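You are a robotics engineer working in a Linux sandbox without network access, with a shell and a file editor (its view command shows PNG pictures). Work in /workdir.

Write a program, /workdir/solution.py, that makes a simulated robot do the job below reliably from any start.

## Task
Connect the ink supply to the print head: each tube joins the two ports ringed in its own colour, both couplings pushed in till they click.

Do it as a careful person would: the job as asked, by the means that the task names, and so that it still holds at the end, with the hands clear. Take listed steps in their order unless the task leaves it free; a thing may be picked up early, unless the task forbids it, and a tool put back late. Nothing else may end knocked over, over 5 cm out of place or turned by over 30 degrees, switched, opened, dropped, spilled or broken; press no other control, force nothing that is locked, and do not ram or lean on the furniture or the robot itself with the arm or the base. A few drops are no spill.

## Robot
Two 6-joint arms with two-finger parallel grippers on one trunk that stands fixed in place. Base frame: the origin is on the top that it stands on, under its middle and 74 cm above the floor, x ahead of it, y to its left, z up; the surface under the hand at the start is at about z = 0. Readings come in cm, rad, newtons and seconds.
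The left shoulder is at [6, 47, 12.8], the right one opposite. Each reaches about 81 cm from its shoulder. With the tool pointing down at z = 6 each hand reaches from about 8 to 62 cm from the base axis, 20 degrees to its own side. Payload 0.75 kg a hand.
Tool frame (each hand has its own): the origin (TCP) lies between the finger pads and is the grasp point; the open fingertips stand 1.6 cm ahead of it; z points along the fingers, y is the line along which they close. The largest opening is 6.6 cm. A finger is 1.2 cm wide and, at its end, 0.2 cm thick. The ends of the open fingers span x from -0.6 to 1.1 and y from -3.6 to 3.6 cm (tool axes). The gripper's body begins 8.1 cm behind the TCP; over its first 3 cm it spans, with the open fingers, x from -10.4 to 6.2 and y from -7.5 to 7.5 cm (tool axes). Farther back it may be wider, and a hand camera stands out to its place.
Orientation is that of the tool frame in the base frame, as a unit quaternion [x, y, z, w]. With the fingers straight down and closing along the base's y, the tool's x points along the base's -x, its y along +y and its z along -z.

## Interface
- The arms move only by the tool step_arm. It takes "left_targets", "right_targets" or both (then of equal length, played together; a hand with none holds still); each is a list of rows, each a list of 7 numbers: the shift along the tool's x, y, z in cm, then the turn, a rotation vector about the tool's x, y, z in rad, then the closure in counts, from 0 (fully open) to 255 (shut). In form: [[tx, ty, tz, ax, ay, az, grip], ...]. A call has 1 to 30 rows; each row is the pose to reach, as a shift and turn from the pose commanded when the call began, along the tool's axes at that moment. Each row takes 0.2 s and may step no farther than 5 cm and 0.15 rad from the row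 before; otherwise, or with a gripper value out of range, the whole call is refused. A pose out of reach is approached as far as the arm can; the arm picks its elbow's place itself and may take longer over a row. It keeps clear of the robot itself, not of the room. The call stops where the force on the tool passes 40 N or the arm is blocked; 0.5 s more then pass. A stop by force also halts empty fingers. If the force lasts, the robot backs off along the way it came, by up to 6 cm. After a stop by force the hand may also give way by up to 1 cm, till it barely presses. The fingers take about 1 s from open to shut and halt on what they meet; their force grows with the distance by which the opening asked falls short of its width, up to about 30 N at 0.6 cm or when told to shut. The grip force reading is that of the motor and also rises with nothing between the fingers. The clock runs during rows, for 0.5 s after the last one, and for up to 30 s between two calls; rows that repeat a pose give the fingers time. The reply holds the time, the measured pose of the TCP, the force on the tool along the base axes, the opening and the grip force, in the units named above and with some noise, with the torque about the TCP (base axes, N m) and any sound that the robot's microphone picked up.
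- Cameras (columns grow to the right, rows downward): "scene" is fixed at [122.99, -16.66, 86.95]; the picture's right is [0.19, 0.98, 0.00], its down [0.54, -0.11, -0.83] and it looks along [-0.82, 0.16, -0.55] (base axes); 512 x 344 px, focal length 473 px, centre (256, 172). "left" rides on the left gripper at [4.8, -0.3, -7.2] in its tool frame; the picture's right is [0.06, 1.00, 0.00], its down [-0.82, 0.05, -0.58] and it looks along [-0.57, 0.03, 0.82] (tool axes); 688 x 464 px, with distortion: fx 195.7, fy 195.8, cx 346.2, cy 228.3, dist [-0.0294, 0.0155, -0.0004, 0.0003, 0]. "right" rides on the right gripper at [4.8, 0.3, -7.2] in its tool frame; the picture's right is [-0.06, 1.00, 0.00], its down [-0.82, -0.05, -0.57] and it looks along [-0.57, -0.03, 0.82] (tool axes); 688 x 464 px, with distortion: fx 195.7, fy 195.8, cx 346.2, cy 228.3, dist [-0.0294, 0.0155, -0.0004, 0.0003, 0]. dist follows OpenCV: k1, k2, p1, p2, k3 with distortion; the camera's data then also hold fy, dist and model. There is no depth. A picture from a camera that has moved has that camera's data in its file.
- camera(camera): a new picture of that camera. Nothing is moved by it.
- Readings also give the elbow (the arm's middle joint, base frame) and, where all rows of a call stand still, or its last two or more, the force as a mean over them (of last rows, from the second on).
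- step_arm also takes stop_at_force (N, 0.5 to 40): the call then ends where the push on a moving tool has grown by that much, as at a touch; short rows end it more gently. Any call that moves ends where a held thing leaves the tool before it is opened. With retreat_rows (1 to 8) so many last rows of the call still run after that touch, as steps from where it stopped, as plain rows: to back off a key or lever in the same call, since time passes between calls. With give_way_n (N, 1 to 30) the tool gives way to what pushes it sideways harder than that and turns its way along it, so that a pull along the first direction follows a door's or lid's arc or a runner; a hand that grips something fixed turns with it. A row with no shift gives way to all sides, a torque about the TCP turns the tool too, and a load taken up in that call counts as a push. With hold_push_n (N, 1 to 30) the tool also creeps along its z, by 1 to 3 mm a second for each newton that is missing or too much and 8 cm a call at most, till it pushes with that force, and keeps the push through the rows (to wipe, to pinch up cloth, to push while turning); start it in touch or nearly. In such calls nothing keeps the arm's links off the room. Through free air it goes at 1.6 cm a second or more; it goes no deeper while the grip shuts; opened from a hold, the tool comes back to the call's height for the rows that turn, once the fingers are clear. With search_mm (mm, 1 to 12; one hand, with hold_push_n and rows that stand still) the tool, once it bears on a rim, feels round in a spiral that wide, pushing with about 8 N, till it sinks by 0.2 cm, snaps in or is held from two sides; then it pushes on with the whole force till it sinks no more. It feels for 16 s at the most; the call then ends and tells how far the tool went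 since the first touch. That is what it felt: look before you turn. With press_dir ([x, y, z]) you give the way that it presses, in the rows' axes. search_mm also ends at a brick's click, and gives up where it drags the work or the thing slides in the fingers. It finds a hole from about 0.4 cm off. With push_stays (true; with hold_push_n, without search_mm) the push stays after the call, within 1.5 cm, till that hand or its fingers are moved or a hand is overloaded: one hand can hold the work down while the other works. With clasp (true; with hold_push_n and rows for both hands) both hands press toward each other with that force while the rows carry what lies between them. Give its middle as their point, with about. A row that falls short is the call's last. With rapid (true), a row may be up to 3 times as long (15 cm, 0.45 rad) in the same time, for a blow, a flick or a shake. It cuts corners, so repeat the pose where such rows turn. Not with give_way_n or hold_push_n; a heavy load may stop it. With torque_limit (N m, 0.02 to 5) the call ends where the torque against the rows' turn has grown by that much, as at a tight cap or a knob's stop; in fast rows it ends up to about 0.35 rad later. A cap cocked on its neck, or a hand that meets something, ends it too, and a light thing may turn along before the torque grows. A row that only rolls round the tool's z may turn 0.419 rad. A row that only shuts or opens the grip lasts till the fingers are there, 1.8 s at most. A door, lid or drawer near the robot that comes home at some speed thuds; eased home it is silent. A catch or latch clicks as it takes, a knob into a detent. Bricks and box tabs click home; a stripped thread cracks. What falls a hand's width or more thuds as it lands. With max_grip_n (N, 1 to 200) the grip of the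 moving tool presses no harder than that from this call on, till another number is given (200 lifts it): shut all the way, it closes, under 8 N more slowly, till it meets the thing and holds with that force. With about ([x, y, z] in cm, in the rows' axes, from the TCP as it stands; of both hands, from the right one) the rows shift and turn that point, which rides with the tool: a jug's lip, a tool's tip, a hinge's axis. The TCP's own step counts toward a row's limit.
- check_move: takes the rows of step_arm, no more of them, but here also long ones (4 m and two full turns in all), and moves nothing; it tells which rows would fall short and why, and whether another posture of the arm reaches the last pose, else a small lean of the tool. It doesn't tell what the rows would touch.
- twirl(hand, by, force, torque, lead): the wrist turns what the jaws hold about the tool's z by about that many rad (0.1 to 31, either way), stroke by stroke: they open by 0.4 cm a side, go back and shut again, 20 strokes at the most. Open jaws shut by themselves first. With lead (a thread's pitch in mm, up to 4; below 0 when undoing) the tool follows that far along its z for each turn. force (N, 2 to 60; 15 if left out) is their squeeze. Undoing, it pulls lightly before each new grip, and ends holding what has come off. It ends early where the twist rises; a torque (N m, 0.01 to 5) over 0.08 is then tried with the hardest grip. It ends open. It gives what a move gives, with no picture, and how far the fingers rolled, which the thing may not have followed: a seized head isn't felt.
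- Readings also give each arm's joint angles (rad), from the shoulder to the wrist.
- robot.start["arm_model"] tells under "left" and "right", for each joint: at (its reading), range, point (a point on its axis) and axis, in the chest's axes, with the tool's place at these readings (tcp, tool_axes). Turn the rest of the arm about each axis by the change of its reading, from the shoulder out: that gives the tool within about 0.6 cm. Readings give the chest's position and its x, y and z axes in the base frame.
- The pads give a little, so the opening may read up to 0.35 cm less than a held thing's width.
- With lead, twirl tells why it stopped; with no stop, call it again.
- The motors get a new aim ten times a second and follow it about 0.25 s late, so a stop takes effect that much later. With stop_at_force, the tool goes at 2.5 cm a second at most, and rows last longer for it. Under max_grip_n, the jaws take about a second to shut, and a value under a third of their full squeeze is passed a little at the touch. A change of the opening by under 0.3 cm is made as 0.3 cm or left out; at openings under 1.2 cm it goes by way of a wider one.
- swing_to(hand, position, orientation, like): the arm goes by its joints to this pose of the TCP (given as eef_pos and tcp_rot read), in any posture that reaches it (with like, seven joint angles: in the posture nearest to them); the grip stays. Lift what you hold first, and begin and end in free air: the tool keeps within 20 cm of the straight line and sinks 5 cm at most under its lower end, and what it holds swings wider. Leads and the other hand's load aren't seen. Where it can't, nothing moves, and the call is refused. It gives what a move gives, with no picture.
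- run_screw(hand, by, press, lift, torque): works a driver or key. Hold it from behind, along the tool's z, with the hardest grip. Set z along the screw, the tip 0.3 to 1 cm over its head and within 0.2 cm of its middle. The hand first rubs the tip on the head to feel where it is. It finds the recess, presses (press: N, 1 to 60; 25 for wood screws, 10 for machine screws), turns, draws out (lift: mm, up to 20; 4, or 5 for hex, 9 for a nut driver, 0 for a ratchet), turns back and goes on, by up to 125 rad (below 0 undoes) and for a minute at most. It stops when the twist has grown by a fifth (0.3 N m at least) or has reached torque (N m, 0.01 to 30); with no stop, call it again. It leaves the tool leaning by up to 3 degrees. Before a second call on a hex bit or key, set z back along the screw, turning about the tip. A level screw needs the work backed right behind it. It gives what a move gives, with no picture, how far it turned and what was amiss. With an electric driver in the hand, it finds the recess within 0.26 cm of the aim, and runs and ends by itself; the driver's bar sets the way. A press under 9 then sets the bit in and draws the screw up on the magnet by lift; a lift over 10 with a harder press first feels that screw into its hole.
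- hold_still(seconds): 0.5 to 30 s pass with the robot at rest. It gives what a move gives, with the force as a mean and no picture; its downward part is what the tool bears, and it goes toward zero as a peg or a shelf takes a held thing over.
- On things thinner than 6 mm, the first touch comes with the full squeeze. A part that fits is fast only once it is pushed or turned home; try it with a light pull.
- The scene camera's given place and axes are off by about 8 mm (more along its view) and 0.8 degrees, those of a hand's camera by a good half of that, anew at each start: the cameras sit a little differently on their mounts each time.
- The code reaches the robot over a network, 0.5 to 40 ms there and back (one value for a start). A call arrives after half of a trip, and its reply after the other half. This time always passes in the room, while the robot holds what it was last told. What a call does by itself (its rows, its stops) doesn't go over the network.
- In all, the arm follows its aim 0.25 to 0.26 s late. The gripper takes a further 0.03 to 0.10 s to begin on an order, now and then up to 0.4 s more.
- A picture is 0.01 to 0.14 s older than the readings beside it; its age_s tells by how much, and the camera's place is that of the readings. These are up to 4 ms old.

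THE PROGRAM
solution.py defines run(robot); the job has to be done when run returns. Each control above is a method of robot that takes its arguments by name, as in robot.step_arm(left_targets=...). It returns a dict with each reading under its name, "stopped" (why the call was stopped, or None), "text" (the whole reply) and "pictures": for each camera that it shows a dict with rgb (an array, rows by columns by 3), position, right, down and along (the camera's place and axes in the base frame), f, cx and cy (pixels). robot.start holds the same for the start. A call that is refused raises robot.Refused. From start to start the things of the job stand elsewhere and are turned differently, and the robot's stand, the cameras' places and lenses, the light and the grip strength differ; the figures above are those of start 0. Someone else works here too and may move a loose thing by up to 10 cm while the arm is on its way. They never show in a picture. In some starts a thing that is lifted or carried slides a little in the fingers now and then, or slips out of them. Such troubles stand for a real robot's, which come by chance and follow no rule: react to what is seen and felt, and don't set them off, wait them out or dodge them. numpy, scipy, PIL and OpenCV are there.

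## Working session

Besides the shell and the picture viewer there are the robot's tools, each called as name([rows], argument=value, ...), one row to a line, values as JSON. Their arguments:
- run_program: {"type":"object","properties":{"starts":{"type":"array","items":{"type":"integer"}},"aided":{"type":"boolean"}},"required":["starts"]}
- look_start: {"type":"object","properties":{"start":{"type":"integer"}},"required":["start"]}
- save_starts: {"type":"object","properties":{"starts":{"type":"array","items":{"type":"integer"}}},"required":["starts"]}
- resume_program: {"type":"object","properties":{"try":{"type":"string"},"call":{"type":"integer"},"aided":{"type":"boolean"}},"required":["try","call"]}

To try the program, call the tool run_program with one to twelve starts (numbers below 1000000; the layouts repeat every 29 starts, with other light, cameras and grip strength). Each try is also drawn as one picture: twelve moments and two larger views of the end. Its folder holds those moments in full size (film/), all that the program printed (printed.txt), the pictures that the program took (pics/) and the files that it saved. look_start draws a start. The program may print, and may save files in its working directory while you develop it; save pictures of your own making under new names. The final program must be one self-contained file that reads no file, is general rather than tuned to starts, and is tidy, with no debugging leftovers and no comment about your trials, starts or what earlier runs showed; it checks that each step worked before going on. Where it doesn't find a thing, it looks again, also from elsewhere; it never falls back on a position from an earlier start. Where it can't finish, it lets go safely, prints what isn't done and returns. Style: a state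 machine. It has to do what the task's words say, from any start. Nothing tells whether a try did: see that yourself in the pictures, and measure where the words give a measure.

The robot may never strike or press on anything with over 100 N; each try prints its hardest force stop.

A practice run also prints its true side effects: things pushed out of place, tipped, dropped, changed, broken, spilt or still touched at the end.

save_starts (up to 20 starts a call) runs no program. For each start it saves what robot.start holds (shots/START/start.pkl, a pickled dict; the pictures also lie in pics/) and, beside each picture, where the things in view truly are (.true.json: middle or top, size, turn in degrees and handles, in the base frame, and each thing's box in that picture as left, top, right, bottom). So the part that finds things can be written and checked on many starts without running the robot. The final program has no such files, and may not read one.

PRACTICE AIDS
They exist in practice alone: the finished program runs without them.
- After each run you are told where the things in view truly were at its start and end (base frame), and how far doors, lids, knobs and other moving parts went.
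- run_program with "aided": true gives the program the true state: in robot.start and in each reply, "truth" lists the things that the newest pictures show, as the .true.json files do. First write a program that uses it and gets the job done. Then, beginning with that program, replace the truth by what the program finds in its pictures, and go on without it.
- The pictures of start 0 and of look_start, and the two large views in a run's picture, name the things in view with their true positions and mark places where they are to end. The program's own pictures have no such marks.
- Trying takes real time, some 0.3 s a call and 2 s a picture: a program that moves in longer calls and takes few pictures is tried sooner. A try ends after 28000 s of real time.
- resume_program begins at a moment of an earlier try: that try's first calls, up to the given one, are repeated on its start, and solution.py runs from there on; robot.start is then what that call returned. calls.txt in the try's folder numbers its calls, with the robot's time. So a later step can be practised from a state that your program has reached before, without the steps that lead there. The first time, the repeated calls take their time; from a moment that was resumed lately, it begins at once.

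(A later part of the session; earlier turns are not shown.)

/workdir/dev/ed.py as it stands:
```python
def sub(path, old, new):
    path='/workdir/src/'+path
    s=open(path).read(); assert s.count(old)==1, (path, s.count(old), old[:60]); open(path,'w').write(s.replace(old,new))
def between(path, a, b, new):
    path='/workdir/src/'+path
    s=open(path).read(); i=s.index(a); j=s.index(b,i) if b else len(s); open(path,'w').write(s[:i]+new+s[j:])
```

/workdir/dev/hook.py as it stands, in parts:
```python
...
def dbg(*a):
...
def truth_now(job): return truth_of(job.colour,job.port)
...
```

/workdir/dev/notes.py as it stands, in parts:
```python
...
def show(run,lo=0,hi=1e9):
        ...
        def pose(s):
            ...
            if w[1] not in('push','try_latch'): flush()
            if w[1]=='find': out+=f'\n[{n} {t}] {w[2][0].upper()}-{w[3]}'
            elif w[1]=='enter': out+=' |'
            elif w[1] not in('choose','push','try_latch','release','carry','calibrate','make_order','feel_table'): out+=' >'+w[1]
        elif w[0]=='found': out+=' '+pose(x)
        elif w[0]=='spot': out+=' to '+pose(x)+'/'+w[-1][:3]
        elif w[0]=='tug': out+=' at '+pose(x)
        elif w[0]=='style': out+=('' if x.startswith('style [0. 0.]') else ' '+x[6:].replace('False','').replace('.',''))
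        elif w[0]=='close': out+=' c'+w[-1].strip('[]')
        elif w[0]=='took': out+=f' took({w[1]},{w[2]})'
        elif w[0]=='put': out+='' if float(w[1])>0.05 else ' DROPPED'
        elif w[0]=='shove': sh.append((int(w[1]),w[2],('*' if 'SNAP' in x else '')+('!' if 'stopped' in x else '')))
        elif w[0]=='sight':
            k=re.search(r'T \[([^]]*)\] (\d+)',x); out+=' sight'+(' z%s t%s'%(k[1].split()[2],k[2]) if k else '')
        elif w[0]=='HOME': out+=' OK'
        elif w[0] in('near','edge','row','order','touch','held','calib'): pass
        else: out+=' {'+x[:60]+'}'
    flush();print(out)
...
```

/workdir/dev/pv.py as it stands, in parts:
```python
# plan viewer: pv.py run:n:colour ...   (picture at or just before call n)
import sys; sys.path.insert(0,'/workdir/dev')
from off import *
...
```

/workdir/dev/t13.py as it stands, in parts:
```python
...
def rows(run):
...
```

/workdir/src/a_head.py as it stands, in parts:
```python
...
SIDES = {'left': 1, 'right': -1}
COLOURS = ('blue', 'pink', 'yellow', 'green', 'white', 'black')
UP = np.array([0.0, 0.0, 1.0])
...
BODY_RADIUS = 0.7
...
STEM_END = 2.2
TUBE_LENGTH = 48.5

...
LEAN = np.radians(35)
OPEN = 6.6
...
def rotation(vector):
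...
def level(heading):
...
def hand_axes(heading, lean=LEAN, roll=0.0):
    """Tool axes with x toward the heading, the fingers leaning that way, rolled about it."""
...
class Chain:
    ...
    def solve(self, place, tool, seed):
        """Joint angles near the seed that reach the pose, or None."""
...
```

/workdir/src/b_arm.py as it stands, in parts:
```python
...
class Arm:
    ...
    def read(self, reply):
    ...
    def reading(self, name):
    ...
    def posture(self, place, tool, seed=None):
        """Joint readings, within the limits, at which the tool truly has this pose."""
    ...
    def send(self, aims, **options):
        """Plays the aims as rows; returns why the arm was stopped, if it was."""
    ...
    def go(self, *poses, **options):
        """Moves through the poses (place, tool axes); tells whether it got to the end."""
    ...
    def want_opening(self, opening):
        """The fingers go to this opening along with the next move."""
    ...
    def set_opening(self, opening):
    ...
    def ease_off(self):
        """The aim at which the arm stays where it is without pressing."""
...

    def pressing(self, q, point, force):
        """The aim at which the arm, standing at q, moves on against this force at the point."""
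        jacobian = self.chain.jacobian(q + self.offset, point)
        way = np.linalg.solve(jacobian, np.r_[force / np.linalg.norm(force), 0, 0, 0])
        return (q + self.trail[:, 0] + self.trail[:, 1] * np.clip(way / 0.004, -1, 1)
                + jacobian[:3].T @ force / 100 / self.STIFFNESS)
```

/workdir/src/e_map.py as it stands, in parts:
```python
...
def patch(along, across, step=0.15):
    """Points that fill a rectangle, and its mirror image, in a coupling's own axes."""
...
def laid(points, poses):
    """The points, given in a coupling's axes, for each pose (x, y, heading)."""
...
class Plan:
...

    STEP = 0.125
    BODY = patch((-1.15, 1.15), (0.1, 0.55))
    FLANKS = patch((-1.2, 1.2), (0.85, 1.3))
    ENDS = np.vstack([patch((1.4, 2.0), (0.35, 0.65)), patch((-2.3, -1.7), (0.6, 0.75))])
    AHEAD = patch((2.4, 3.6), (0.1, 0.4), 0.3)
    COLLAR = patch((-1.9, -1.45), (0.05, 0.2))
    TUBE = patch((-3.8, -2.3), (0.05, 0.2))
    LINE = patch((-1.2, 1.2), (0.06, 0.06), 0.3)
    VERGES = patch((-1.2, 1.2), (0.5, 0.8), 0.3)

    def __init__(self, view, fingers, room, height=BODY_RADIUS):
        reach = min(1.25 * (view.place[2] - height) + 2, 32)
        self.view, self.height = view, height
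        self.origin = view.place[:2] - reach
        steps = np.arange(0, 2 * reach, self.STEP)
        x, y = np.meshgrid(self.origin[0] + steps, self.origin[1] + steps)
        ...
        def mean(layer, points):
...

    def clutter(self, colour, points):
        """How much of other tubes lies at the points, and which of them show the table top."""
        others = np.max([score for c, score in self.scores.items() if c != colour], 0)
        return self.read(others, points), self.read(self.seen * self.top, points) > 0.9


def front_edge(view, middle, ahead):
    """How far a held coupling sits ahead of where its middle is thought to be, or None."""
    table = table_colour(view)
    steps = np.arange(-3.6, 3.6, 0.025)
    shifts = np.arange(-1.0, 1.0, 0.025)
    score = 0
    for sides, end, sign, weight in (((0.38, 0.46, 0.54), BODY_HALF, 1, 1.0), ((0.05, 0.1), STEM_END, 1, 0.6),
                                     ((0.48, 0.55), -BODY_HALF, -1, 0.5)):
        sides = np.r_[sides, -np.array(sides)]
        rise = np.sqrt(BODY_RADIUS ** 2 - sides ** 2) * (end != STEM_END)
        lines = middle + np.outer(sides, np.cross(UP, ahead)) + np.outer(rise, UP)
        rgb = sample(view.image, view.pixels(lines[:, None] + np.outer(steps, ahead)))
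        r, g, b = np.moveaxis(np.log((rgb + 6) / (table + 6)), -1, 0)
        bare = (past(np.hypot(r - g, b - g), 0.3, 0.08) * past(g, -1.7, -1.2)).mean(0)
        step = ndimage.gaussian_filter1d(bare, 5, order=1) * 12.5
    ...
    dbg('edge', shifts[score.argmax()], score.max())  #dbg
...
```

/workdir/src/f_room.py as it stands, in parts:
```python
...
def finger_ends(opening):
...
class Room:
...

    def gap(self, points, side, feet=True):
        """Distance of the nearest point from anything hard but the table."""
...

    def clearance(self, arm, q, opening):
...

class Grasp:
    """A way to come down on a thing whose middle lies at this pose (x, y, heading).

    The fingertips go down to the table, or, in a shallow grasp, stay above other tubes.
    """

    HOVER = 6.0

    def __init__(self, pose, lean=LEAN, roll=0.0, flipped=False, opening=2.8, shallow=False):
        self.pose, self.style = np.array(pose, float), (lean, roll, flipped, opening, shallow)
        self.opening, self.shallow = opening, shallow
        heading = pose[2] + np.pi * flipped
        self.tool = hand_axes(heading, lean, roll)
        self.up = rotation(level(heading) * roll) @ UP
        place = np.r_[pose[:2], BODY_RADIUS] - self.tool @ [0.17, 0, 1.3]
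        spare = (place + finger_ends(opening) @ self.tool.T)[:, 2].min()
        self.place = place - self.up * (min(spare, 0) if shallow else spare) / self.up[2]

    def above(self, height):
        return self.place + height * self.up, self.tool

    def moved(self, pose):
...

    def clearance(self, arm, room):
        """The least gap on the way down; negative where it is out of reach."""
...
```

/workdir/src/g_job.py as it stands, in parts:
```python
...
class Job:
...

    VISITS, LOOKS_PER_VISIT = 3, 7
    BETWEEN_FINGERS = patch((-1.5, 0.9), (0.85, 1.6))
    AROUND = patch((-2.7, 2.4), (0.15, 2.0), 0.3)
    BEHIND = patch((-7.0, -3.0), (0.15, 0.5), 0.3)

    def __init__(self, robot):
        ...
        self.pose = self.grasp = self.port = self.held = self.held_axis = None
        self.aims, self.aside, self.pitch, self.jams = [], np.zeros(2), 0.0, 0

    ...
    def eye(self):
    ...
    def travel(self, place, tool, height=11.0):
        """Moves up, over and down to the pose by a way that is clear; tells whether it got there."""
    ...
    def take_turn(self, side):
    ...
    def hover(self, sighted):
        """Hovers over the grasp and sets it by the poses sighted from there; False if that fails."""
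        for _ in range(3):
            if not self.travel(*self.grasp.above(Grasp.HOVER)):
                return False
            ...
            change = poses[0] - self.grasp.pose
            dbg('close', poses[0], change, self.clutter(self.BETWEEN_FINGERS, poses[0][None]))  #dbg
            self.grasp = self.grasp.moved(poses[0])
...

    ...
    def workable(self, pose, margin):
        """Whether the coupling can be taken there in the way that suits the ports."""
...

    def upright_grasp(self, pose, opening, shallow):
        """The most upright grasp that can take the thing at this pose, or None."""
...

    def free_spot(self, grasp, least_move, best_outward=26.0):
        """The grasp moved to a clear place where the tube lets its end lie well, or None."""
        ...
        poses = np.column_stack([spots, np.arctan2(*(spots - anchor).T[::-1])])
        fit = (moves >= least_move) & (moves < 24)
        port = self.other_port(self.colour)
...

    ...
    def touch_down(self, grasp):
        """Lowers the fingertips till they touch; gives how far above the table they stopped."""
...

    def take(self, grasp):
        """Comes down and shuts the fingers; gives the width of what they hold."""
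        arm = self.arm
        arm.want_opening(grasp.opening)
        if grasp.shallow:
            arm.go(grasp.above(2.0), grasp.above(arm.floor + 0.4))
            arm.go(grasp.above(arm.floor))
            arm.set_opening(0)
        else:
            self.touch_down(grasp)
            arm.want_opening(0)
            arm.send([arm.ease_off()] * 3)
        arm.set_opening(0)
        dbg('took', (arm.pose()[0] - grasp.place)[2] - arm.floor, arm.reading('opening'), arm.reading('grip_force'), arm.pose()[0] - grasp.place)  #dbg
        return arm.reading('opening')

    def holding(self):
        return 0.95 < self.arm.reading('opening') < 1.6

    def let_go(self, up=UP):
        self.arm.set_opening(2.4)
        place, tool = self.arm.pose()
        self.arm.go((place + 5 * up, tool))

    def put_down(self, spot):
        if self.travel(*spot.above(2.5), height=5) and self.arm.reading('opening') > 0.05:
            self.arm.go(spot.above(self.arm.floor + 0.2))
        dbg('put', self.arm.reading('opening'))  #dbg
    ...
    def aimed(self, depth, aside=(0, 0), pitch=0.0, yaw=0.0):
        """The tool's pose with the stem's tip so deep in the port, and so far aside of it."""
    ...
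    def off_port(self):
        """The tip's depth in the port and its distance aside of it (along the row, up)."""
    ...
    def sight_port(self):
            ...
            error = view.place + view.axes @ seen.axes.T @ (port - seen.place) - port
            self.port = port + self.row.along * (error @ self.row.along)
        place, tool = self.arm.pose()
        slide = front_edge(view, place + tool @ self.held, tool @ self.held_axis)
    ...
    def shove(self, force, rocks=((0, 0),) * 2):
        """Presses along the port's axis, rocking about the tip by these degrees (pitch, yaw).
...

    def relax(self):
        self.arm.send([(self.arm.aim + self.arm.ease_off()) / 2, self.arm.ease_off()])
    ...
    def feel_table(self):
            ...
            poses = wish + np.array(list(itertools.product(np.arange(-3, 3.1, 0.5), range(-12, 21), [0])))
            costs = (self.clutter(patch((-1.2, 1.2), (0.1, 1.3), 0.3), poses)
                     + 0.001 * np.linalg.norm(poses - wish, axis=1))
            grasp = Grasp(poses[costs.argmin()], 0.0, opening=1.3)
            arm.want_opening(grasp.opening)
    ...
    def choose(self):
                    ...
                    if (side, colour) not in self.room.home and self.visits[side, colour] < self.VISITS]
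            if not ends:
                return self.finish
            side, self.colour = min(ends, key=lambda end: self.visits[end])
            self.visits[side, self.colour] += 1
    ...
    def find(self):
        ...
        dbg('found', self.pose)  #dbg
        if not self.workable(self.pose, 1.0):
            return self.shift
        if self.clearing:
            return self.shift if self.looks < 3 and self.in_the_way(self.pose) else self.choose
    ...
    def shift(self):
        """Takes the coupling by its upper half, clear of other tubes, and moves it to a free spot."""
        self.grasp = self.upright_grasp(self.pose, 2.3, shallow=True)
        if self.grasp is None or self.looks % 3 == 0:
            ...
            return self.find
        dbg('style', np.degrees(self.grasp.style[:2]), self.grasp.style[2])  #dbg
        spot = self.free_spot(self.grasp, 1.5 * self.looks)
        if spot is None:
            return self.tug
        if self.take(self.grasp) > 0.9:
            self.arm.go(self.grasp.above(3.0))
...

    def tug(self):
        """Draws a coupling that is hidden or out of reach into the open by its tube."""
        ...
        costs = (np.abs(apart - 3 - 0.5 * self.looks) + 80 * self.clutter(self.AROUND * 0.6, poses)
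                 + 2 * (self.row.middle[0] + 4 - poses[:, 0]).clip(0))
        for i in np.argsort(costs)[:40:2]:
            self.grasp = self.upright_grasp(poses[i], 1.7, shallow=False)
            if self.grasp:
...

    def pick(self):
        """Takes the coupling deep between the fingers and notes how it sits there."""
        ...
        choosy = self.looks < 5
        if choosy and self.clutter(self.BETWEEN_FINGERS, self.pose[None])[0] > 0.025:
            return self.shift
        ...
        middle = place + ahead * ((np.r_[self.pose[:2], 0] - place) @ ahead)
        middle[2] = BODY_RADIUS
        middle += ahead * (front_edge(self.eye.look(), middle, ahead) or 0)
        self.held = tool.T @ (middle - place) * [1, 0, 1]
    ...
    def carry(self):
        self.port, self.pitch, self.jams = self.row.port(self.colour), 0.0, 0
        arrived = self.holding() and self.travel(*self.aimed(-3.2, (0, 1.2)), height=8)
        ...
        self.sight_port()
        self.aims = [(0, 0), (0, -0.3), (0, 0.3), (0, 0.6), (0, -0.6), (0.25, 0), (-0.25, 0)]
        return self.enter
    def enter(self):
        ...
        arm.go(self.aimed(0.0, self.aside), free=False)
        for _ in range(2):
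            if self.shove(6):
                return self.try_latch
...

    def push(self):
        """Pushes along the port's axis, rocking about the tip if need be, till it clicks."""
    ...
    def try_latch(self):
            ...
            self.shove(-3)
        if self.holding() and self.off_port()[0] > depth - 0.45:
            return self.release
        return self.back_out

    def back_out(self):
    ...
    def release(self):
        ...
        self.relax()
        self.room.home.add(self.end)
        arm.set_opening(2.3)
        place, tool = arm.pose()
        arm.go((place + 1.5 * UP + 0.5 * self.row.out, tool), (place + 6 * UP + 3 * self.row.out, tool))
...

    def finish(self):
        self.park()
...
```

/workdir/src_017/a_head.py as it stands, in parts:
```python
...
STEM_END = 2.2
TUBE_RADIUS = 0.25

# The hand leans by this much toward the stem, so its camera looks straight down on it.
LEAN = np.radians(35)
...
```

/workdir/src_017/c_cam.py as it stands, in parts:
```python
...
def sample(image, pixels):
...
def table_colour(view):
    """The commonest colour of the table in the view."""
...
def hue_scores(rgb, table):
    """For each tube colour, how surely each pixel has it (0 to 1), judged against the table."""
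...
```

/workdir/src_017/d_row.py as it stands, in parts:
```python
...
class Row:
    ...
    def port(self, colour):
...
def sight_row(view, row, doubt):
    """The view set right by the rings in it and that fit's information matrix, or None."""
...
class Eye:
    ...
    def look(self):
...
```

```bash
cd /workdir && cp -r src src_018 && python3 - <<'EOF'
import sys; sys.path.insert(0,'/workdir/dev')
from ed import *
sub('a_head.py','TUBE_LENGTH = 48.5','TUBE_RADIUS = 0.2\nTUBE_LENGTH = 48.5\nLATCHED_DEPTH = 0.92')
between('b_arm.py','    def pressing(self',None,'''    def pressing(self, q, point, force, heading=None):
        """The aim at which the arm, standing at q, bears on the point with this force.

        It also overcomes the joints' friction along the heading, or else along the force.
        """
        heading = force if heading is None else heading
        jacobian = self.chain.jacobian(q + self.offset, point)
        way = np.linalg.solve(jacobian, np.r_[heading / np.linalg.norm(heading), 0, 0, 0])
        return (q + self.trail[:, 0] + self.trail[:, 1] * np.clip(way / 0.004, -1, 1)
                + jacobian[:3].T @ force / 100 / self.STIFFNESS)
''')
between('f_room.py','class Grasp:','    def above(self','''class Grasp:
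    """A way to come down on a thing whose middle lies at this pose (x, y, heading).

    A 'deep' grasp takes a coupling with the fingertips on the table, a 'shallow' one with
    the fingertips above any tube beside it; a 'tube' grasp takes a tube.
    """

    HOVER = 6.0
    OPENINGS = {'deep': 2.8, 'shallow': 2.3, 'tube': 1.7}

    def __init__(self, pose, kind='deep', lean=LEAN, roll=0.0, flipped=False):
        self.pose, self.style = np.array(pose, float), (kind, lean, roll, flipped)
        self.kind, self.opening = kind, self.OPENINGS[kind]
        heading = pose[2] + np.pi * flipped
        self.tool = hand_axes(heading, lean, roll)
        self.up = rotation(level(heading) * roll) @ UP
        place = np.r_[pose[:2], TUBE_RADIUS if kind == 'tube' else BODY_RADIUS] - self.tool @ [0.17, 0, 1.3]
        spare = (place + finger_ends(self.opening) @ self.tool.T)[:, 2].min()
        self.place = place - self.up * (min(spare, 0) if kind == 'shallow' else spare) / self.up[2]

''')
sub('f_room.py','''    def gap(self, points''','''    def under_tubes(self, poses, side):
        """Which poses lie where connected tubes hang in the air, in front of their ports."""
        row, sign = self.rows[side], SIDES[side]
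        outermost = max((sign * row.port(colour)[1] for s, colour in self.home if s == side), default=-np.inf)
        return (poses[..., 0] < row.middle[0] + 12.5) & (sign * poses[..., 1] < outermost + 3.5)

    def gap(self, points''')
sub('e_map.py','''    LINE = patch''','''    BETWEEN_FINGERS = patch((-1.5, 0.9), (0.85, 1.6))
    BEYOND_SHADOW = np.vstack([patch((-1.5, 2.0), (1.6, 2.0), 0.2), patch((2.2, 3.0), (0.6, 2.0), 0.2)])
    LINE = patch''')
sub('e_map.py','''    def clutter(self, colour, points):''','''    def cover(self, colour, zone, pose):
        return float(self.read(self.scores[colour], laid(zone, pose)).mean())

    def crowding(self, colour, pose):
        """How much else lies where the fingers shut on this coupling, its shadow apart."""
        covers = {other: self.cover(other, self.BETWEEN_FINGERS, pose) for other in COLOURS}
        covers['black'] = min(covers['black'], 3 * self.cover('black', self.BEYOND_SHADOW, pose))
        return sum(covers.values()) - covers[colour]

    def clutter(self, colour, points):''')

g='g_job.py'
sub(g,"    BETWEEN_FINGERS = patch((-1.5, 0.9), (0.85, 1.6))\n","")
sub(g,"self.clutter(self.BETWEEN_FINGERS, poses[0][None]))  #dbg","self.plans[0].crowding(self.colour, poses[0]))  #dbg")
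sub(g,"        self.aims, self.aside","        self.port_error = {side: np.zeros(3) for side in SIDES}\n        self.unchecked, self.checks = set(), 0\n        self.aims, self.aside")
between(g,'    def upright_grasp','    def free_spot','''    def upright_grasp(self, pose, kind):
        """The most upright grasp that can take the thing at this pose, or None."""
        styles = sorted(itertools.product((0, 15, -15, 30), (0, 8, -8, 16, -16, 24, -24), (False, True)),
                        key=lambda s: 0.7 * abs(s[0]) + abs(s[1]) + 3 * s[2])
        for lean, roll, flipped in styles:
            grasp = Grasp(pose, kind, np.radians(lean), np.radians(roll), flipped)
            if grasp.clearance(self.arm, self.room) > 0.8:
                return grasp
        return None

''')
sub(g,"fit = (moves >= least_move) & (moves < 24)","fit = (moves >= least_move) & (moves < 24) & ~self.room.under_tubes(poses, self.side)")
between(g,'    def take(self','    def holding','''    def take(self, grasp):
        """Comes down and shuts the fingers; gives the width of what they hold."""
        arm = self.arm
        arm.want_opening(grasp.opening)
        if grasp.kind == 'shallow':
            arm.go(grasp.above(2.0), grasp.above(arm.floor + 0.4))
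            arm.go(grasp.above(arm.floor))
        else:
            height = self.touch_down(grasp)
        if grasp.kind == 'tube':
            # The lower of two slanted fingers has to stay on the table while they shut.
            arm.go(grasp.above(height - 0.15 - grasp.opening / 2 * abs(grasp.tool[2, 1])), free=False)
        arm.want_opening(0)
        arm.send([arm.ease_off() if grasp.kind == 'deep' else arm.aim] * 3)
        arm.set_opening(0)
        dbg('took', (arm.pose()[0] - grasp.place)[2] - arm.floor, arm.reading('opening'), arm.reading('grip_force'), arm.pose()[0] - grasp.place)  #dbg
        return arm.reading('opening')

    def move_aside(self, spot, least_width):
        """Takes what lies under the hand and lays it on the spot."""
        if self.take(self.grasp) > least_width:
            self.arm.go(self.grasp.above(3.0))
            self.put_down(spot)
        else:
            self.let_go(self.grasp.up)

''')
sub(g,'''            self.port = port + self.row.along * (error @ self.row.along)
''','''            self.port = port + error * [0.5, 1.0, 0.5] + self.port_error[self.side]
''')
sub(g,'''    def relax(self):''','''    def feel_round(self, radius):
        """Slides the lightly pressed tip round a small circle, for it to drop into the hole."""
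        arm, depth = self.arm, self.off_port()[0]
        angles = self.arm.sign * np.pi / 2 + np.arange(9) * np.pi / 4
        asides = [self.aside, *(self.aside + radius * np.column_stack([np.sin(angles), np.cos(angles)]))]
        aims = []
        for before, aside in zip(asides, asides[1:]):
            q = arm.posture(*self.aimed(depth, aside))
            if q is not None:
                aims.append(arm.pressing(q, self.port, -4.5 * self.row.out,
                                         self.row.axes @ [0, *(aside - before)]))
        arm.send(aims)
        dbg('round', radius, *self.off_port(), truth_now(self))  #dbg

    def relax(self):''')
sub(g,"grasp = Grasp(poses[costs.argmin()], 0.0, opening=1.3)","grasp = Grasp(poses[costs.argmin()], 'tube', 0.0)")
sub(g,"patch((-1.2, 1.2), (0.1, 1.3), 0.3)","patch((-1.2, 1.2), (0.3, 1.5), 0.3)")
sub(g,'''            if not ends:
                return self.finish
''','''            if not ends:
                return self.check_ports
''')
sub(g,'''        if not self.workable(self.pose, 1.0):
            return self.shift
''','''        if self.room.under_tubes(self.pose + [2, 1.5 * self.arm.sign, 0], self.side) and self.looks < 5:
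            return self.tug
        if not self.workable(self.pose, 1.0):
            return self.shift
''')
between(g,'''        self.grasp = self.upright_grasp(self.pose, 2.3''','    def tug(self)','''        self.grasp = self.upright_grasp(self.pose, 'shallow')
        if self.grasp is None or self.looks % 3 == 0:
            return self.tug
        if not self.hover(self.near_couplings):
            return self.find
        dbg('style', np.degrees(self.grasp.style[1:3]), self.grasp.style[3])  #dbg
        spot = self.free_spot(self.grasp, 1.5 * self.looks)
        beside_coupling = self.plans[0].crowding(self.colour, self.pose) > 0.38
        if spot is None or (beside_coupling and self.looks % 3 == 1):
            return self.tug
        self.move_aside(spot, 0.9)
        return self.find

''')
sub(g,'''                 + 2 * (self.row.middle[0] + 4 - poses[:, 0]).clip(0))''','''                 + 2 * (self.row.middle[0] + 4 - poses[:, 0]).clip(0)
                 + 12 * self.room.under_tubes(poses + [2, 0, 0], self.side))''')
sub(g,"self.upright_grasp(poses[i], 1.7, shallow=False)","self.upright_grasp(poses[i], 'tube')")
sub(g,"np.degrees(self.grasp.style[:2]), self.grasp.style[2])  #dbg","np.degrees(self.grasp.style[1:3]), self.grasp.style[3])  #dbg")
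between(g,'''        if spot is None:
            return self.find
        if self.take(self.grasp) > 0.05''','    def pick(self)','''        if spot is not None:
            self.move_aside(spot, 0.05)
        return self.find

''')
sub(g,"if choosy and self.clutter(self.BETWEEN_FINGERS, self.pose[None])[0] > 0.025:","if choosy and self.plans[0].crowding(self.colour, self.pose) > 0.04:")
sub(g,"        middle[2] = BODY_RADIUS\n","""        # The camera and the fingertips differ on where the table is; the truth lies between.
        middle[2] = BODY_RADIUS + 0.05 + 0.5 * min(place[2] - self.grasp.place[2], self.arm.floor)
""")
sub(g,"self.port, self.pitch, self.jams = self.row.port(self.colour), 0.0, 0","self.port = self.row.port(self.colour) + self.port_error[self.side]\n        self.pitch, self.jams = 0.0, 0")
sub(g,"[(0, 0), (0, -0.3), (0, 0.3), (0, 0.6), (0, -0.6), (0.25, 0), (-0.25, 0)]","[(0, 0), (0, 0.45), (0, -0.45), (0, 0.9)]")
between(g,'''        for _ in range(2):
            if self.shove(6):''','    def push(self)','''        for radius in (0, 0.15, 0.3):
            if radius:
                self.feel_round(radius)
            if 'snap' in arm.reply['text'] or self.shove(6):
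                return self.try_latch
            if not self.holding():
                return self.lost
            if self.off_port()[0] > 0.15:
                return self.push
        return self.enter

''')
sub(g,'''        if self.holding() and self.off_port()[0] > depth - 0.45:
            return self.release
        return self.back_out
''','''        if not self.holding() or self.off_port()[0] < depth - 0.45:
            return self.back_out
        depth, aside = self.off_port()
        self.port_error[self.side] += 0.4 * self.row.axes @ np.clip([LATCHED_DEPTH - depth, *aside], -0.15, 0.15)
        return self.release
''')
sub(g,"        for _ in range(3):\n            self.shove(-3)","        for _ in range(2):\n            self.shove(-4)")
sub(g,"        self.room.home.add(self.end)\n","        self.room.home.add(self.end)\n        self.unchecked = set(SIDES)\n")
sub(g,'''    def finish(self):''','''    def check_ports(self):
        """Looks along a row to see that every coupling still sits in its port."""
        if not self.unchecked:
            return self.finish
        self.take_turn(self.side if self.side in self.unchecked else min(self.unchecked))
        self.arm.want_opening(OPEN)
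        doubtful = {colour: [] for side, colour in self.room.home if side == self.side}
        for out, along in ((7, 3), (7, -4), (6, 8)):
            place = self.row.middle + self.row.axes @ [out, along * self.arm.sign, 8]
            if doubtful and self.travel(place, hand_axes(np.pi)):
                view = self.eye.look()
                view = (sight_row(view, self.row, 0.15) or [view])[0]
                for colour in list(doubtful):
                    doubtful[colour].append(seat(view, self.row, colour))
                    if 'home' in doubtful[colour]:
                        del doubtful[colour]
        dbg('check', doubtful)  #dbg
        self.unchecked.remove(self.side)
        self.checks += 1
        for colour, seats in doubtful.items():
            if seats:
                self.room.home.remove((self.side, colour))
                self.lying.pop((self.side, colour), None)
                self.visits[self.side, colour] = 0
        if self.checks > 12:
            return self.finish
        for colour, seats in doubtful.items():
            if 'proud' in seats:
                self.colour, self.looks = colour, 0
                return self.reseat
        return self.choose

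    def reseat(self):
        """Takes hold of a coupling that stands in its port unlatched."""
        arm, self.grasp = self.arm, Grasp([self.row.middle[0] + 15, 26 * self.arm.sign, self.arm.sign * np.pi / 2])
        self.held = self.grasp.tool.T @ (np.r_[self.grasp.pose[:2], BODY_RADIUS] - self.grasp.place)
        self.held_axis = self.grasp.tool.T @ level(self.grasp.pose[2])
        self.port = self.row.port(self.colour) + self.port_error[self.side]
        self.aside, self.pitch, self.jams = np.zeros(2), 0.0, 0
        arm.want_opening(2.3)
        if not self.travel(*self.aimed(0.1, (0, 4))):
            return self.find
        arm.go(self.aimed(0.1, (0, 1)), self.aimed(0.1))
        arm.set_opening(0)
        arm.set_opening(0)
        return self.push if self.holding() else self.lost

    def finish(self):''')
sub('e_map.py','''def front_edge(''','''def seat(view, row, colour):
    """How the coupling of this colour sits in its port: 'home', 'proud' or 'gone'."""
    table = table_colour(view)

    def cover(shade, outs, sides):
        zone = patch(outs, sides, 0.1)
        pixels = view.pixels(row.port(colour) + zone @ row.axes.T[:2])
        return hue_scores(sample(view.image, pixels), table)[shade].mean()

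    body = cover(colour, (1.7, 2.3), (0.05, 0.55))
    collar, far_collar = (cover('white', outs, (0.0, 0.2)) for outs in ((2.9, 3.3), (3.8, 4.2)))
    shoulders = cover(colour, (3.0, 3.3), (0.55, 0.65))
    dbg('seat', colour, body, collar, far_collar, shoulders)  #dbg
    if body > 0.4 and collar > 0.4 and (colour != 'white' or shoulders < 0.5):
        return 'home'
    return 'proud' if body > 0.4 and far_collar > 0.4 else 'gone'


def front_edge(''')
EOF
sed -i "s/elif w\[0\]=='HOME'/elif w[0]=='round': flush();out+=' o'+w[2]\n        elif w[0]=='seat': pass\n        elif w[0]=='HOME'/; s/out+=' c'+w\[-1\].strip('\[\]')/out+=(' c'+w[-1] if float(w[-1])>0.02 else '')/" dev/notes.py
./build.sh dev 1400
```

```text
1590 solution.py
```

run_program(starts=[1002,1008,1009,1010,1012,1015,1020,1024], aided=true)

```text
start 1002: the program ran to its end; ended at 793 s after 610 calls; force stops 0; side effects: none; picture: runs/019_start1002/film.png
truly, at the start (base frame, cm): yellow ink tube middle [40.3, 8.0, 0.3]; yellow coupling middle [43.1, -18.1, 0.7], turned -174.0 degrees; yellow coupling middle [37.7, 34.2, 0.7], turned 6.0 degrees; black ink tube middle [37.1, -9.1, 0.3]; black coupling middle [36.4, -35.3, 0.7], turned 178.0 degrees; black coupling middle [38.0, 17.2, 0.7], turned -2.0 degrees; green ink tube middle [33.7, 3.9, 0.3]; green coupling middle [35.7, -22.3, 0.7], turned -21.0 degrees; green coupling middle [31.7, 30.1, 0.7], turned -175.0 degrees; pink ink tube middle [23.5, -12.2, 0.3]; pink coupling middle [24.5, -38.5, 0.7], turned 2.0 degrees; pink coupling middle [22.3, 14.0, 0.7], turned -177.0 degrees; white ink tube middle [27.2, 16.5, 0.3]; white coupling middle [26.6, -9.7, 0.7], turned -38.0 degrees; white coupling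 middle [27.8, 42.8, 0.7], turned -2.0 degrees; blue ink tube middle [23.5, 10.2, 0.3]
truly, at the end (base frame, cm): yellow ink tube middle [26.6, 5.0, 2.9]; yellow coupling middle [17.2, -14.2, 4.0], turned -88.0 degrees; yellow coupling middle [17.3, 24.5, 4.0], turned 94.0 degrees; black ink tube middle [27.2, -9.2, 2.3]; black coupling middle [17.2, -27.8, 4.0], turned 96.0 degrees; black coupling middle [17.2, 9.3, 4.0], turned 91.0 degrees; green ink tube middle [29.6, 7.3, 1.8]; green coupling middle [17.2, -5.3, 4.0], turned 133.0 degrees; green coupling middle [17.2, 20.7, 4.0], turned 88.0 degrees; pink ink tube middle [26.4, -4.5, 2.4]; pink coupling middle [17.5, -18.7, 4.0], turned 90.0 degrees; pink coupling middle [17.5, 5.5, 4.0], turned 83.0 degrees; white ink tube middle [29.9, 1.9, 1.6]; white coupling middle [17.2, -9.8, 4.0], turned 93.0 degrees; white coupling middle [17.2, 13.1, 4.0], turned 77.0 degrees; blue ink tube middle [25.5, -3.3, 1.7]
calls 610 sim 793.5 real 1315 cpu 22

start 1008: the program ran to its end; ended at 720 s after 559 calls; force stops 0; side effects: none; picture: runs/019_start1008/film.png
truly, at the start (base frame, cm): yellow ink tube middle [44.0, -1.0, 0.3]; yellow coupling middle [43.8, -27.3, 0.7], turned 180.0 degrees; yellow coupling middle [44.4, 25.3, 0.7], turned -1.0 degrees; black ink tube middle [40.1, -2.5, 0.4]; black coupling middle [37.4, -27.8, 0.7], turned 157.0 degrees; black coupling middle [35.3, 22.9, 0.7], turned 16.0 degrees; green ink tube middle [34.9, 4.8, 0.3]; green coupling middle [37.7, -19.5, 0.7], turned 33.0 degrees; green coupling middle [39.3, 30.1, 0.7], turned 0.0 degrees; pink ink tube middle [30.7, -2.0, 0.3]; pink coupling middle [33.2, -28.1, 0.7], turned 7.0 degrees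; pink coupling middle [29.7, 24.2, 0.7], turned -177.0 degrees; white ink tube middle [20.5, 8.0, 0.3]; white coupling middle [23.6, -17.8, 0.7], turned 112.0 degrees; white coupling middle [20.3, 34.3, 0.7], turned 1.0 degrees; blue ink tube middle [22.3, -6.6, 0.3]
truly, at the end (base frame, cm): yellow ink tube middle [26.6, 5.0, 2.8]; yellow coupling middle [17.2, -14.2, 4.0], turned -158.0 degrees; yellow coupling middle [17.2, 24.5, 4.0], turned 90.0 degrees; black ink tube middle [27.3, -9.3, 2.4]; black coupling middle [17.2, -27.7, 4.0], turned 93.0 degrees; black coupling middle [17.3, 9.3, 4.1], turned 91.0 degrees; green ink tube middle [29.6, 7.8, 1.8]; green coupling middle [17.2, -5.3, 4.0], turned 96.0 degrees; green coupling middle [17.2, 20.7, 4.0], turned -98.0 degrees; pink ink tube middle [29.7, -6.5, 1.7]; pink coupling middle [17.2, -18.8, 4.0], turned 106.0 degrees; pink coupling middle [17.2, 5.5, 4.0], turned -82.0 degrees; white ink tube middle [29.8, 1.3, 1.6]; white coupling middle [17.2, -9.8, 4.0], turned 90.0 degrees; white coupling middle [17.2, 13.1, 4.0], turned 84.0 degrees; blue ink tube middle [25.5, -3.3, 1.6]
calls 559 sim 719.8 real 1199 cpu 20

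start 1009: the program ran to its end; ended at 671 s after 526 calls; force stops 0; side effects: none; picture: runs/019_start1009/film.png
truly, at the start (base frame, cm): yellow ink tube middle [43.7, 8.3, 0.3]; yellow coupling middle [43.9, -18.0, 0.7], turned -180.0 degrees; yellow coupling middle [43.7, 34.5, 0.7], turned 0.0 degrees; black ink tube middle [40.2, -1.5, 0.3]; black coupling middle [41.6, -27.8, 0.7], turned -177.0 degrees; black coupling middle [39.0, 24.7, 0.7], turned 3.0 degrees; green ink tube middle [34.9, 7.0, 0.3]; green coupling middle [34.0, -19.2, 0.7], turned 178.0 degrees; green coupling middle [35.9, 33.3, 0.7], turned 179.0 degrees; pink ink tube middle [27.9, -10.9, 0.3]; pink coupling middle [24.8, -37.0, 0.7], turned -7.0 degrees; pink coupling middle [30.3, 15.2, 0.7], turned 175.0 degrees; white ink tube middle [24.5, 7.0, 0.3]; white coupling middle [23.6, -18.9, 0.7], turned 167.0 degrees; white coupling middle [22.6, 33.1, 0.7], turned 179.0 degrees; blue ink tube middle [27.2, 10.5, 0.4]
truly, at the end (base frame, cm): yellow ink tube middle [26.6, 4.9, 2.9]; yellow coupling middle [17.2, -14.2, 4.0], turned 171.0 degrees; yellow coupling middle [17.3, 24.5, 4.0], turned 92.0 degrees; black ink tube middle [27.2, -9.1, 2.5]; black coupling middle [17.2, -27.7, 4.0], turned 88.0 degrees; black coupling middle [17.2, 9.3, 4.0], turned 79.0 degrees; green ink tube middle [29.6, 7.4, 1.8]; green coupling middle [17.2, -5.2, 4.0], turned 94.0 degrees; green coupling middle [17.3, 20.7, 4.0], turned 89.0 degrees; pink ink tube middle [29.7, -6.4, 1.6]; pink coupling middle [17.2, -18.8, 4.0], turned 94.0 degrees; pink coupling middle [17.2, 5.5, 4.0], turned -64.0 degrees; white ink tube middle [29.9, 1.5, 1.6]; white coupling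 middle [17.2, -9.8, 4.0], turned 88.0 degrees; white coupling middle [17.2, 13.1, 4.0], turned 50.0 degrees; blue ink tube middle [25.5, -3.3, 1.6]
calls 526 sim 671.1 real 1097 cpu 19

start 1010: the program ran to its end; ended at 816 s after 617 calls; force stops 0; side effects: none; picture: runs/019_start1010/film.png
truly, at the start (base frame, cm): yellow ink tube middle [41.5, 13.0, 0.3]; yellow coupling middle [43.1, -13.2, 0.7], turned -176.0 degrees; yellow coupling middle [39.9, 39.2, 0.7], turned 3.0 degrees; black ink tube middle [37.5, -7.9, 0.3]; black coupling middle [36.2, -34.2, 0.7], turned 179.0 degrees; black coupling middle [38.9, 18.3, 0.7], turned -3.0 degrees; green ink tube middle [36.4, 0.8, 0.3]; green coupling middle [38.1, -25.3, 0.8], turned 105.0 degrees; green coupling middle [36.0, 27.1, 0.7], turned -1.0 degrees; pink ink tube middle [30.4, -1.9, 0.3]; pink coupling middle [30.3, -28.2, 0.7], turned 0.0 degrees; pink coupling middle [30.4, 24.4, 0.7], turned 180.0 degrees; white ink tube middle [27.2, 0.2, 0.3]; white coupling middle [27.2, -26.1, 0.7], turned -167.0 degrees; white coupling middle [27.1, 26.4, 0.7], turned 0.0 degrees; blue ink tube middle [19.7, -8.4, 0.3]
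truly, at the end (base frame, cm): yellow ink tube middle [26.8, 5.2, 2.7]; yellow coupling middle [17.2, -14.2, 4.0], turned 90.0 degrees; yellow coupling middle [17.3, 24.5, 4.0], turned 89.0 degrees; black ink tube middle [26.6, -7.9, 2.4]; black coupling middle [17.2, -27.7, 4.0], turned -90.0 degrees; black coupling middle [17.2, 9.3, 4.0], turned -90.0 degrees; green ink tube middle [27.3, 3.6, 2.1]; green coupling middle [17.2, -5.3, 4.0], turned -93.0 degrees; green coupling middle [17.3, 20.7, 4.0], turned -89.0 degrees; pink ink tube middle [29.7, -6.7, 1.5]; pink coupling middle [17.2, -18.7, 4.0], turned 96.0 degrees; pink coupling middle [17.2, 5.5, 4.0], turned -85.0 degrees; white ink tube middle [29.7, 0.6, 1.5]; white coupling middle [17.2, -9.8, 4.0], turned 139.0 degrees; white coupling middle [17.2, 13.1, 4.0], turned 88.0 degrees; blue ink tube middle [25.5, -3.2, 1.6]
calls 617 sim 816.2 real 1425 cpu 36

start 1012: the program ran to its end; ended at 643 s after 503 calls; force stops 0; side effects: none; picture: runs/019_start1012/film.png
truly, at the start (base frame, cm): yellow ink tube middle [40.9, 7.3, 0.3]; yellow coupling middle [41.9, -18.9, 0.7], turned -178.0 degrees; yellow coupling middle [40.0, 33.6, 0.7], turned 2.0 degrees; black ink tube middle [35.6, -6.0, 0.3]; black coupling middle [34.3, -32.2, 0.7], turned 177.0 degrees; black coupling middle [37.0, 20.3, 0.7], turned -3.0 degrees; green ink tube middle [37.6, 0.1, 0.3]; green coupling middle [36.2, -26.1, 0.7], turned 177.0 degrees; green coupling middle [39.0, 26.4, 0.7], turned 178.0 degrees; pink ink tube middle [30.6, -4.2, 0.4]; pink coupling middle [28.8, -30.4, 0.7], turned 175.0 degrees; pink coupling middle [29.2, 21.8, 0.8], turned 26.0 degrees; white ink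 tube middle [31.8, 15.6, 0.3]; white coupling middle [26.7, -10.2, 0.7], turned 171.0 degrees; white coupling middle [36.5, 41.4, 0.7], turned -10.0 degrees; blue ink tube middle [22.9, 0.6, 0.3]
truly, at the end (base frame, cm): yellow ink tube middle [26.6, 4.9, 2.9]; yellow coupling middle [17.3, -14.2, 4.1], turned -75.0 degrees; yellow coupling middle [17.3, 24.5, 4.0], turned 93.0 degrees; black ink tube middle [27.3, -9.2, 2.5]; black coupling middle [17.3, -27.7, 4.0], turned 77.0 degrees; black coupling middle [17.3, 9.3, 4.1], turned 98.0 degrees; green ink tube middle [29.6, 7.8, 1.8]; green coupling middle [17.2, -5.2, 4.0], turned 91.0 degrees; green coupling middle [17.3, 20.7, 4.0], turned 63.0 degrees; pink ink tube middle [29.7, -6.3, 1.6]; pink coupling middle [17.2, -18.7, 4.0], turned -95.0 degrees; pink coupling middle [17.2, 5.5, 4.0], turned 86.0 degrees; white ink tube middle [29.9, 1.4, 1.6]; white coupling middle [17.2, -9.8, 4.0], turned 95.0 degrees; white coupling middle [17.2, 13.1, 4.0], turned 83.0 degrees; blue ink tube middle [25.5, -3.2, 1.7]
calls 503 sim 642.6 real 1100 cpu 17

start 1015: the program ran to its end; ended at 957 s after 754 calls; force stops 0; side effects: none; picture: runs/019_start1015/film.png
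truly, at the start (base frame, cm): yellow ink tube middle [38.9, 15.7, 0.3]; yellow coupling middle [41.6, -10.4, 0.7], turned -171.0 degrees; yellow coupling middle [36.0, 41.8, 0.7], turned 5.0 degrees; black ink tube middle [38.6, -7.7, 0.3]; black coupling middle [38.2, -33.9, 0.7], turned -1.0 degrees; black coupling middle [41.0, 18.3, 0.8], turned 143.0 degrees; green ink tube middle [32.7, 10.5, 0.3]; green coupling middle [36.0, -15.5, 0.7], turned -173.0 degrees; green coupling middle [29.2, 36.6, 0.7], turned -172.0 degrees; pink ink tube middle [25.6, -4.9, 0.4]; pink coupling middle [33.1, -29.3, 0.7], turned -177.0 degrees; pink coupling middle [20.4, 19.2, 0.7], turned -19.0 degrees; white ink tube middle [29.4, 9.7, 0.4]; white coupling middle [24.2, -14.8, 0.8], turned 108.0 degrees; white coupling middle [25.0, 35.1, 0.7], turned 16.0 degrees; blue ink tube middle [23.6, -7.0, 0.3]
truly, at the end (base frame, cm): yellow ink tube middle [26.6, 5.1, 2.8]; yellow coupling middle [17.2, -14.2, 4.0], turned 92.0 degrees; yellow coupling middle [17.3, 24.4, 4.0], turned 71.0 degrees; black ink tube middle [27.2, -9.3, 2.3]; black coupling middle [17.2, -27.7, 4.0], turned 91.0 degrees; black coupling middle [17.2, 9.3, 4.1], turned 91.0 degrees; green ink tube middle [24.3, 1.3, 2.9]; green coupling middle [17.2, -5.3, 4.1], turned 89.0 degrees; green coupling middle [17.2, 20.6, 4.0], turned 88.0 degrees; pink ink tube middle [28.2, -2.9, 1.6]; pink coupling middle [17.2, -18.7, 4.0], turned -89.0 degrees; pink coupling middle [17.2, 5.5, 4.0], turned -88.0 degrees; white ink tube middle [29.8, 3.1, 1.5]; white coupling middle [17.2, -9.7, 4.0], turned -160.0 degrees; white coupling middle [17.2, 13.1, 4.0], turned 84.0 degrees; blue ink tube middle [25.9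, -3.1, 1.9]
calls 754 sim 956.6 real 1754 cpu 25

start 1020: the program ran to its end; ended at 700 s after 533 calls; force stops 0; side effects: none; picture: runs/019_start1020/film.png
truly, at the start (base frame, cm): yellow ink tube middle [40.2, 4.8, 0.3]; yellow coupling middle [42.0, -21.4, 0.7], turned -175.0 degrees; yellow coupling middle [38.6, 31.0, 0.7], turned 2.0 degrees; black ink tube middle [37.5, -4.5, 0.4]; black coupling middle [34.5, -30.6, 0.7], turned -5.0 degrees; black coupling middle [40.4, 21.6, 0.7], turned 128.0 degrees; green ink tube middle [33.2, 5.0, 0.3]; green coupling middle [33.9, -21.2, 0.7], turned -177.0 degrees; green coupling middle [36.1, 30.9, 0.7], turned 165.0 degrees; pink ink tube middle [37.6, -2.5, 0.4]; pink coupling middle [41.8, -28.4, 0.7], turned 5.0 degrees; pink coupling middle [35.3, 23.5, 0.7], turned 176.0 degrees; white ink tube middle [30.1, 16.8, 0.3]; white coupling middle [31.9, -9.2, 0.7], turned 14.0 degrees; white coupling middle [31.8, 42.9, 0.7], turned -5.0 degrees; blue ink tube middle [26.5, 7.8, 0.3]
truly, at the end (base frame, cm): yellow ink tube middle [26.6, 5.1, 3.0]; yellow coupling middle [17.2, -14.2, 4.0], turned 91.0 degrees; yellow coupling middle [17.2, 24.5, 4.0], turned 89.0 degrees; black ink tube middle [27.2, -9.2, 2.4]; black coupling middle [17.2, -27.8, 4.0], turned 91.0 degrees; black coupling middle [17.2, 9.3, 4.0], turned 90.0 degrees; green ink tube middle [29.5, 6.8, 1.7]; green coupling middle [17.2, -5.3, 4.0], turned -98.0 degrees; green coupling middle [17.2, 20.7, 4.0], turned 88.0 degrees; pink ink tube middle [29.7, -6.9, 1.8]; pink coupling middle [17.2, -18.8, 4.0], turned -91.0 degrees; pink coupling middle [17.3, 5.5, 4.1], turned -94.0 degrees;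 white ink tube middle [29.9, 1.9, 1.6]; white coupling middle [17.2, -9.8, 4.0], turned 94.0 degrees; white coupling middle [17.2, 13.1, 4.0], turned 84.0 degrees; blue ink tube middle [25.4, -3.3, 1.7]
calls 533 sim 700.0 real 1173 cpu 18

start 1024: the program ran to its end; ended at 758 s after 590 calls; force stops 0; side effects: none; picture: runs/019_start1024/film.png
truly, at the start (base frame, cm): yellow ink tube middle [38.7, 10.9, 0.3]; yellow coupling middle [42.1, -14.7, 0.7], turned 174.0 degrees; yellow coupling middle [35.7, 36.4, 0.7], turned -9.0 degrees; black ink tube middle [38.1, -4.7, 0.4]; black coupling middle [38.8, -30.8, 0.7], turned -178.0 degrees; black coupling middle [43.6, 20.1, 0.7], turned 93.0 degrees; green ink tube middle [24.4, 11.1, 0.4]; green coupling middle [18.0, -13.8, 0.7], turned 153.0 degrees; green coupling middle [24.1, 37.1, 0.7], turned 6.0 degrees; pink ink tube middle [33.4, -5.8, 0.3]; pink coupling middle [34.4, -32.1, 0.7], turned 2.0 degrees; pink coupling middle [32.2, 20.5, 0.7], turned -177.0 degrees; white ink tube middle [29.3, 6.4, 0.3]; white coupling middle [29.8, -19.8, 0.7], turned -166.0 degrees; white coupling middle [28.9, 32.7, 0.7], turned 1.0 degrees; blue ink tube middle [22.6, 1.3, 0.3]
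truly, at the end (base frame, cm): yellow ink tube middle [26.7, 5.1, 2.9]; yellow coupling middle [17.2, -14.2, 4.0], turned 91.0 degrees; yellow coupling middle [17.2, 24.5, 4.0], turned 87.0 degrees; black ink tube middle [27.2, -9.2, 2.4]; black coupling middle [17.2, -27.7, 4.0], turned -95.0 degrees; black coupling middle [17.2, 9.3, 4.0], turned 83.0 degrees; green ink tube middle [29.6, 7.3, 1.8]; green coupling middle [17.2, -5.3, 4.0], turned 89.0 degrees; green coupling middle [17.2, 20.7, 4.0], turned 89.0 degrees; pink ink tube middle [29.7, -7.0, 1.7]; pink coupling middle [17.2, -18.8, 4.0], turned -151.0 degrees; pink coupling middle [17.2, 5.5, 4.0], turned 88.0 degrees; white ink tube middle [29.9, 1.7, 1.7]; white coupling middle [17.2, -9.8, 4.0], turned 96.0 degrees; white coupling middle [17.2, 13.1, 4.0], turned -71.0 degrees; blue ink tube middle [25.5, -3.3, 1.6]
calls 590 sim 757.8 real 1394 cpu 19
```

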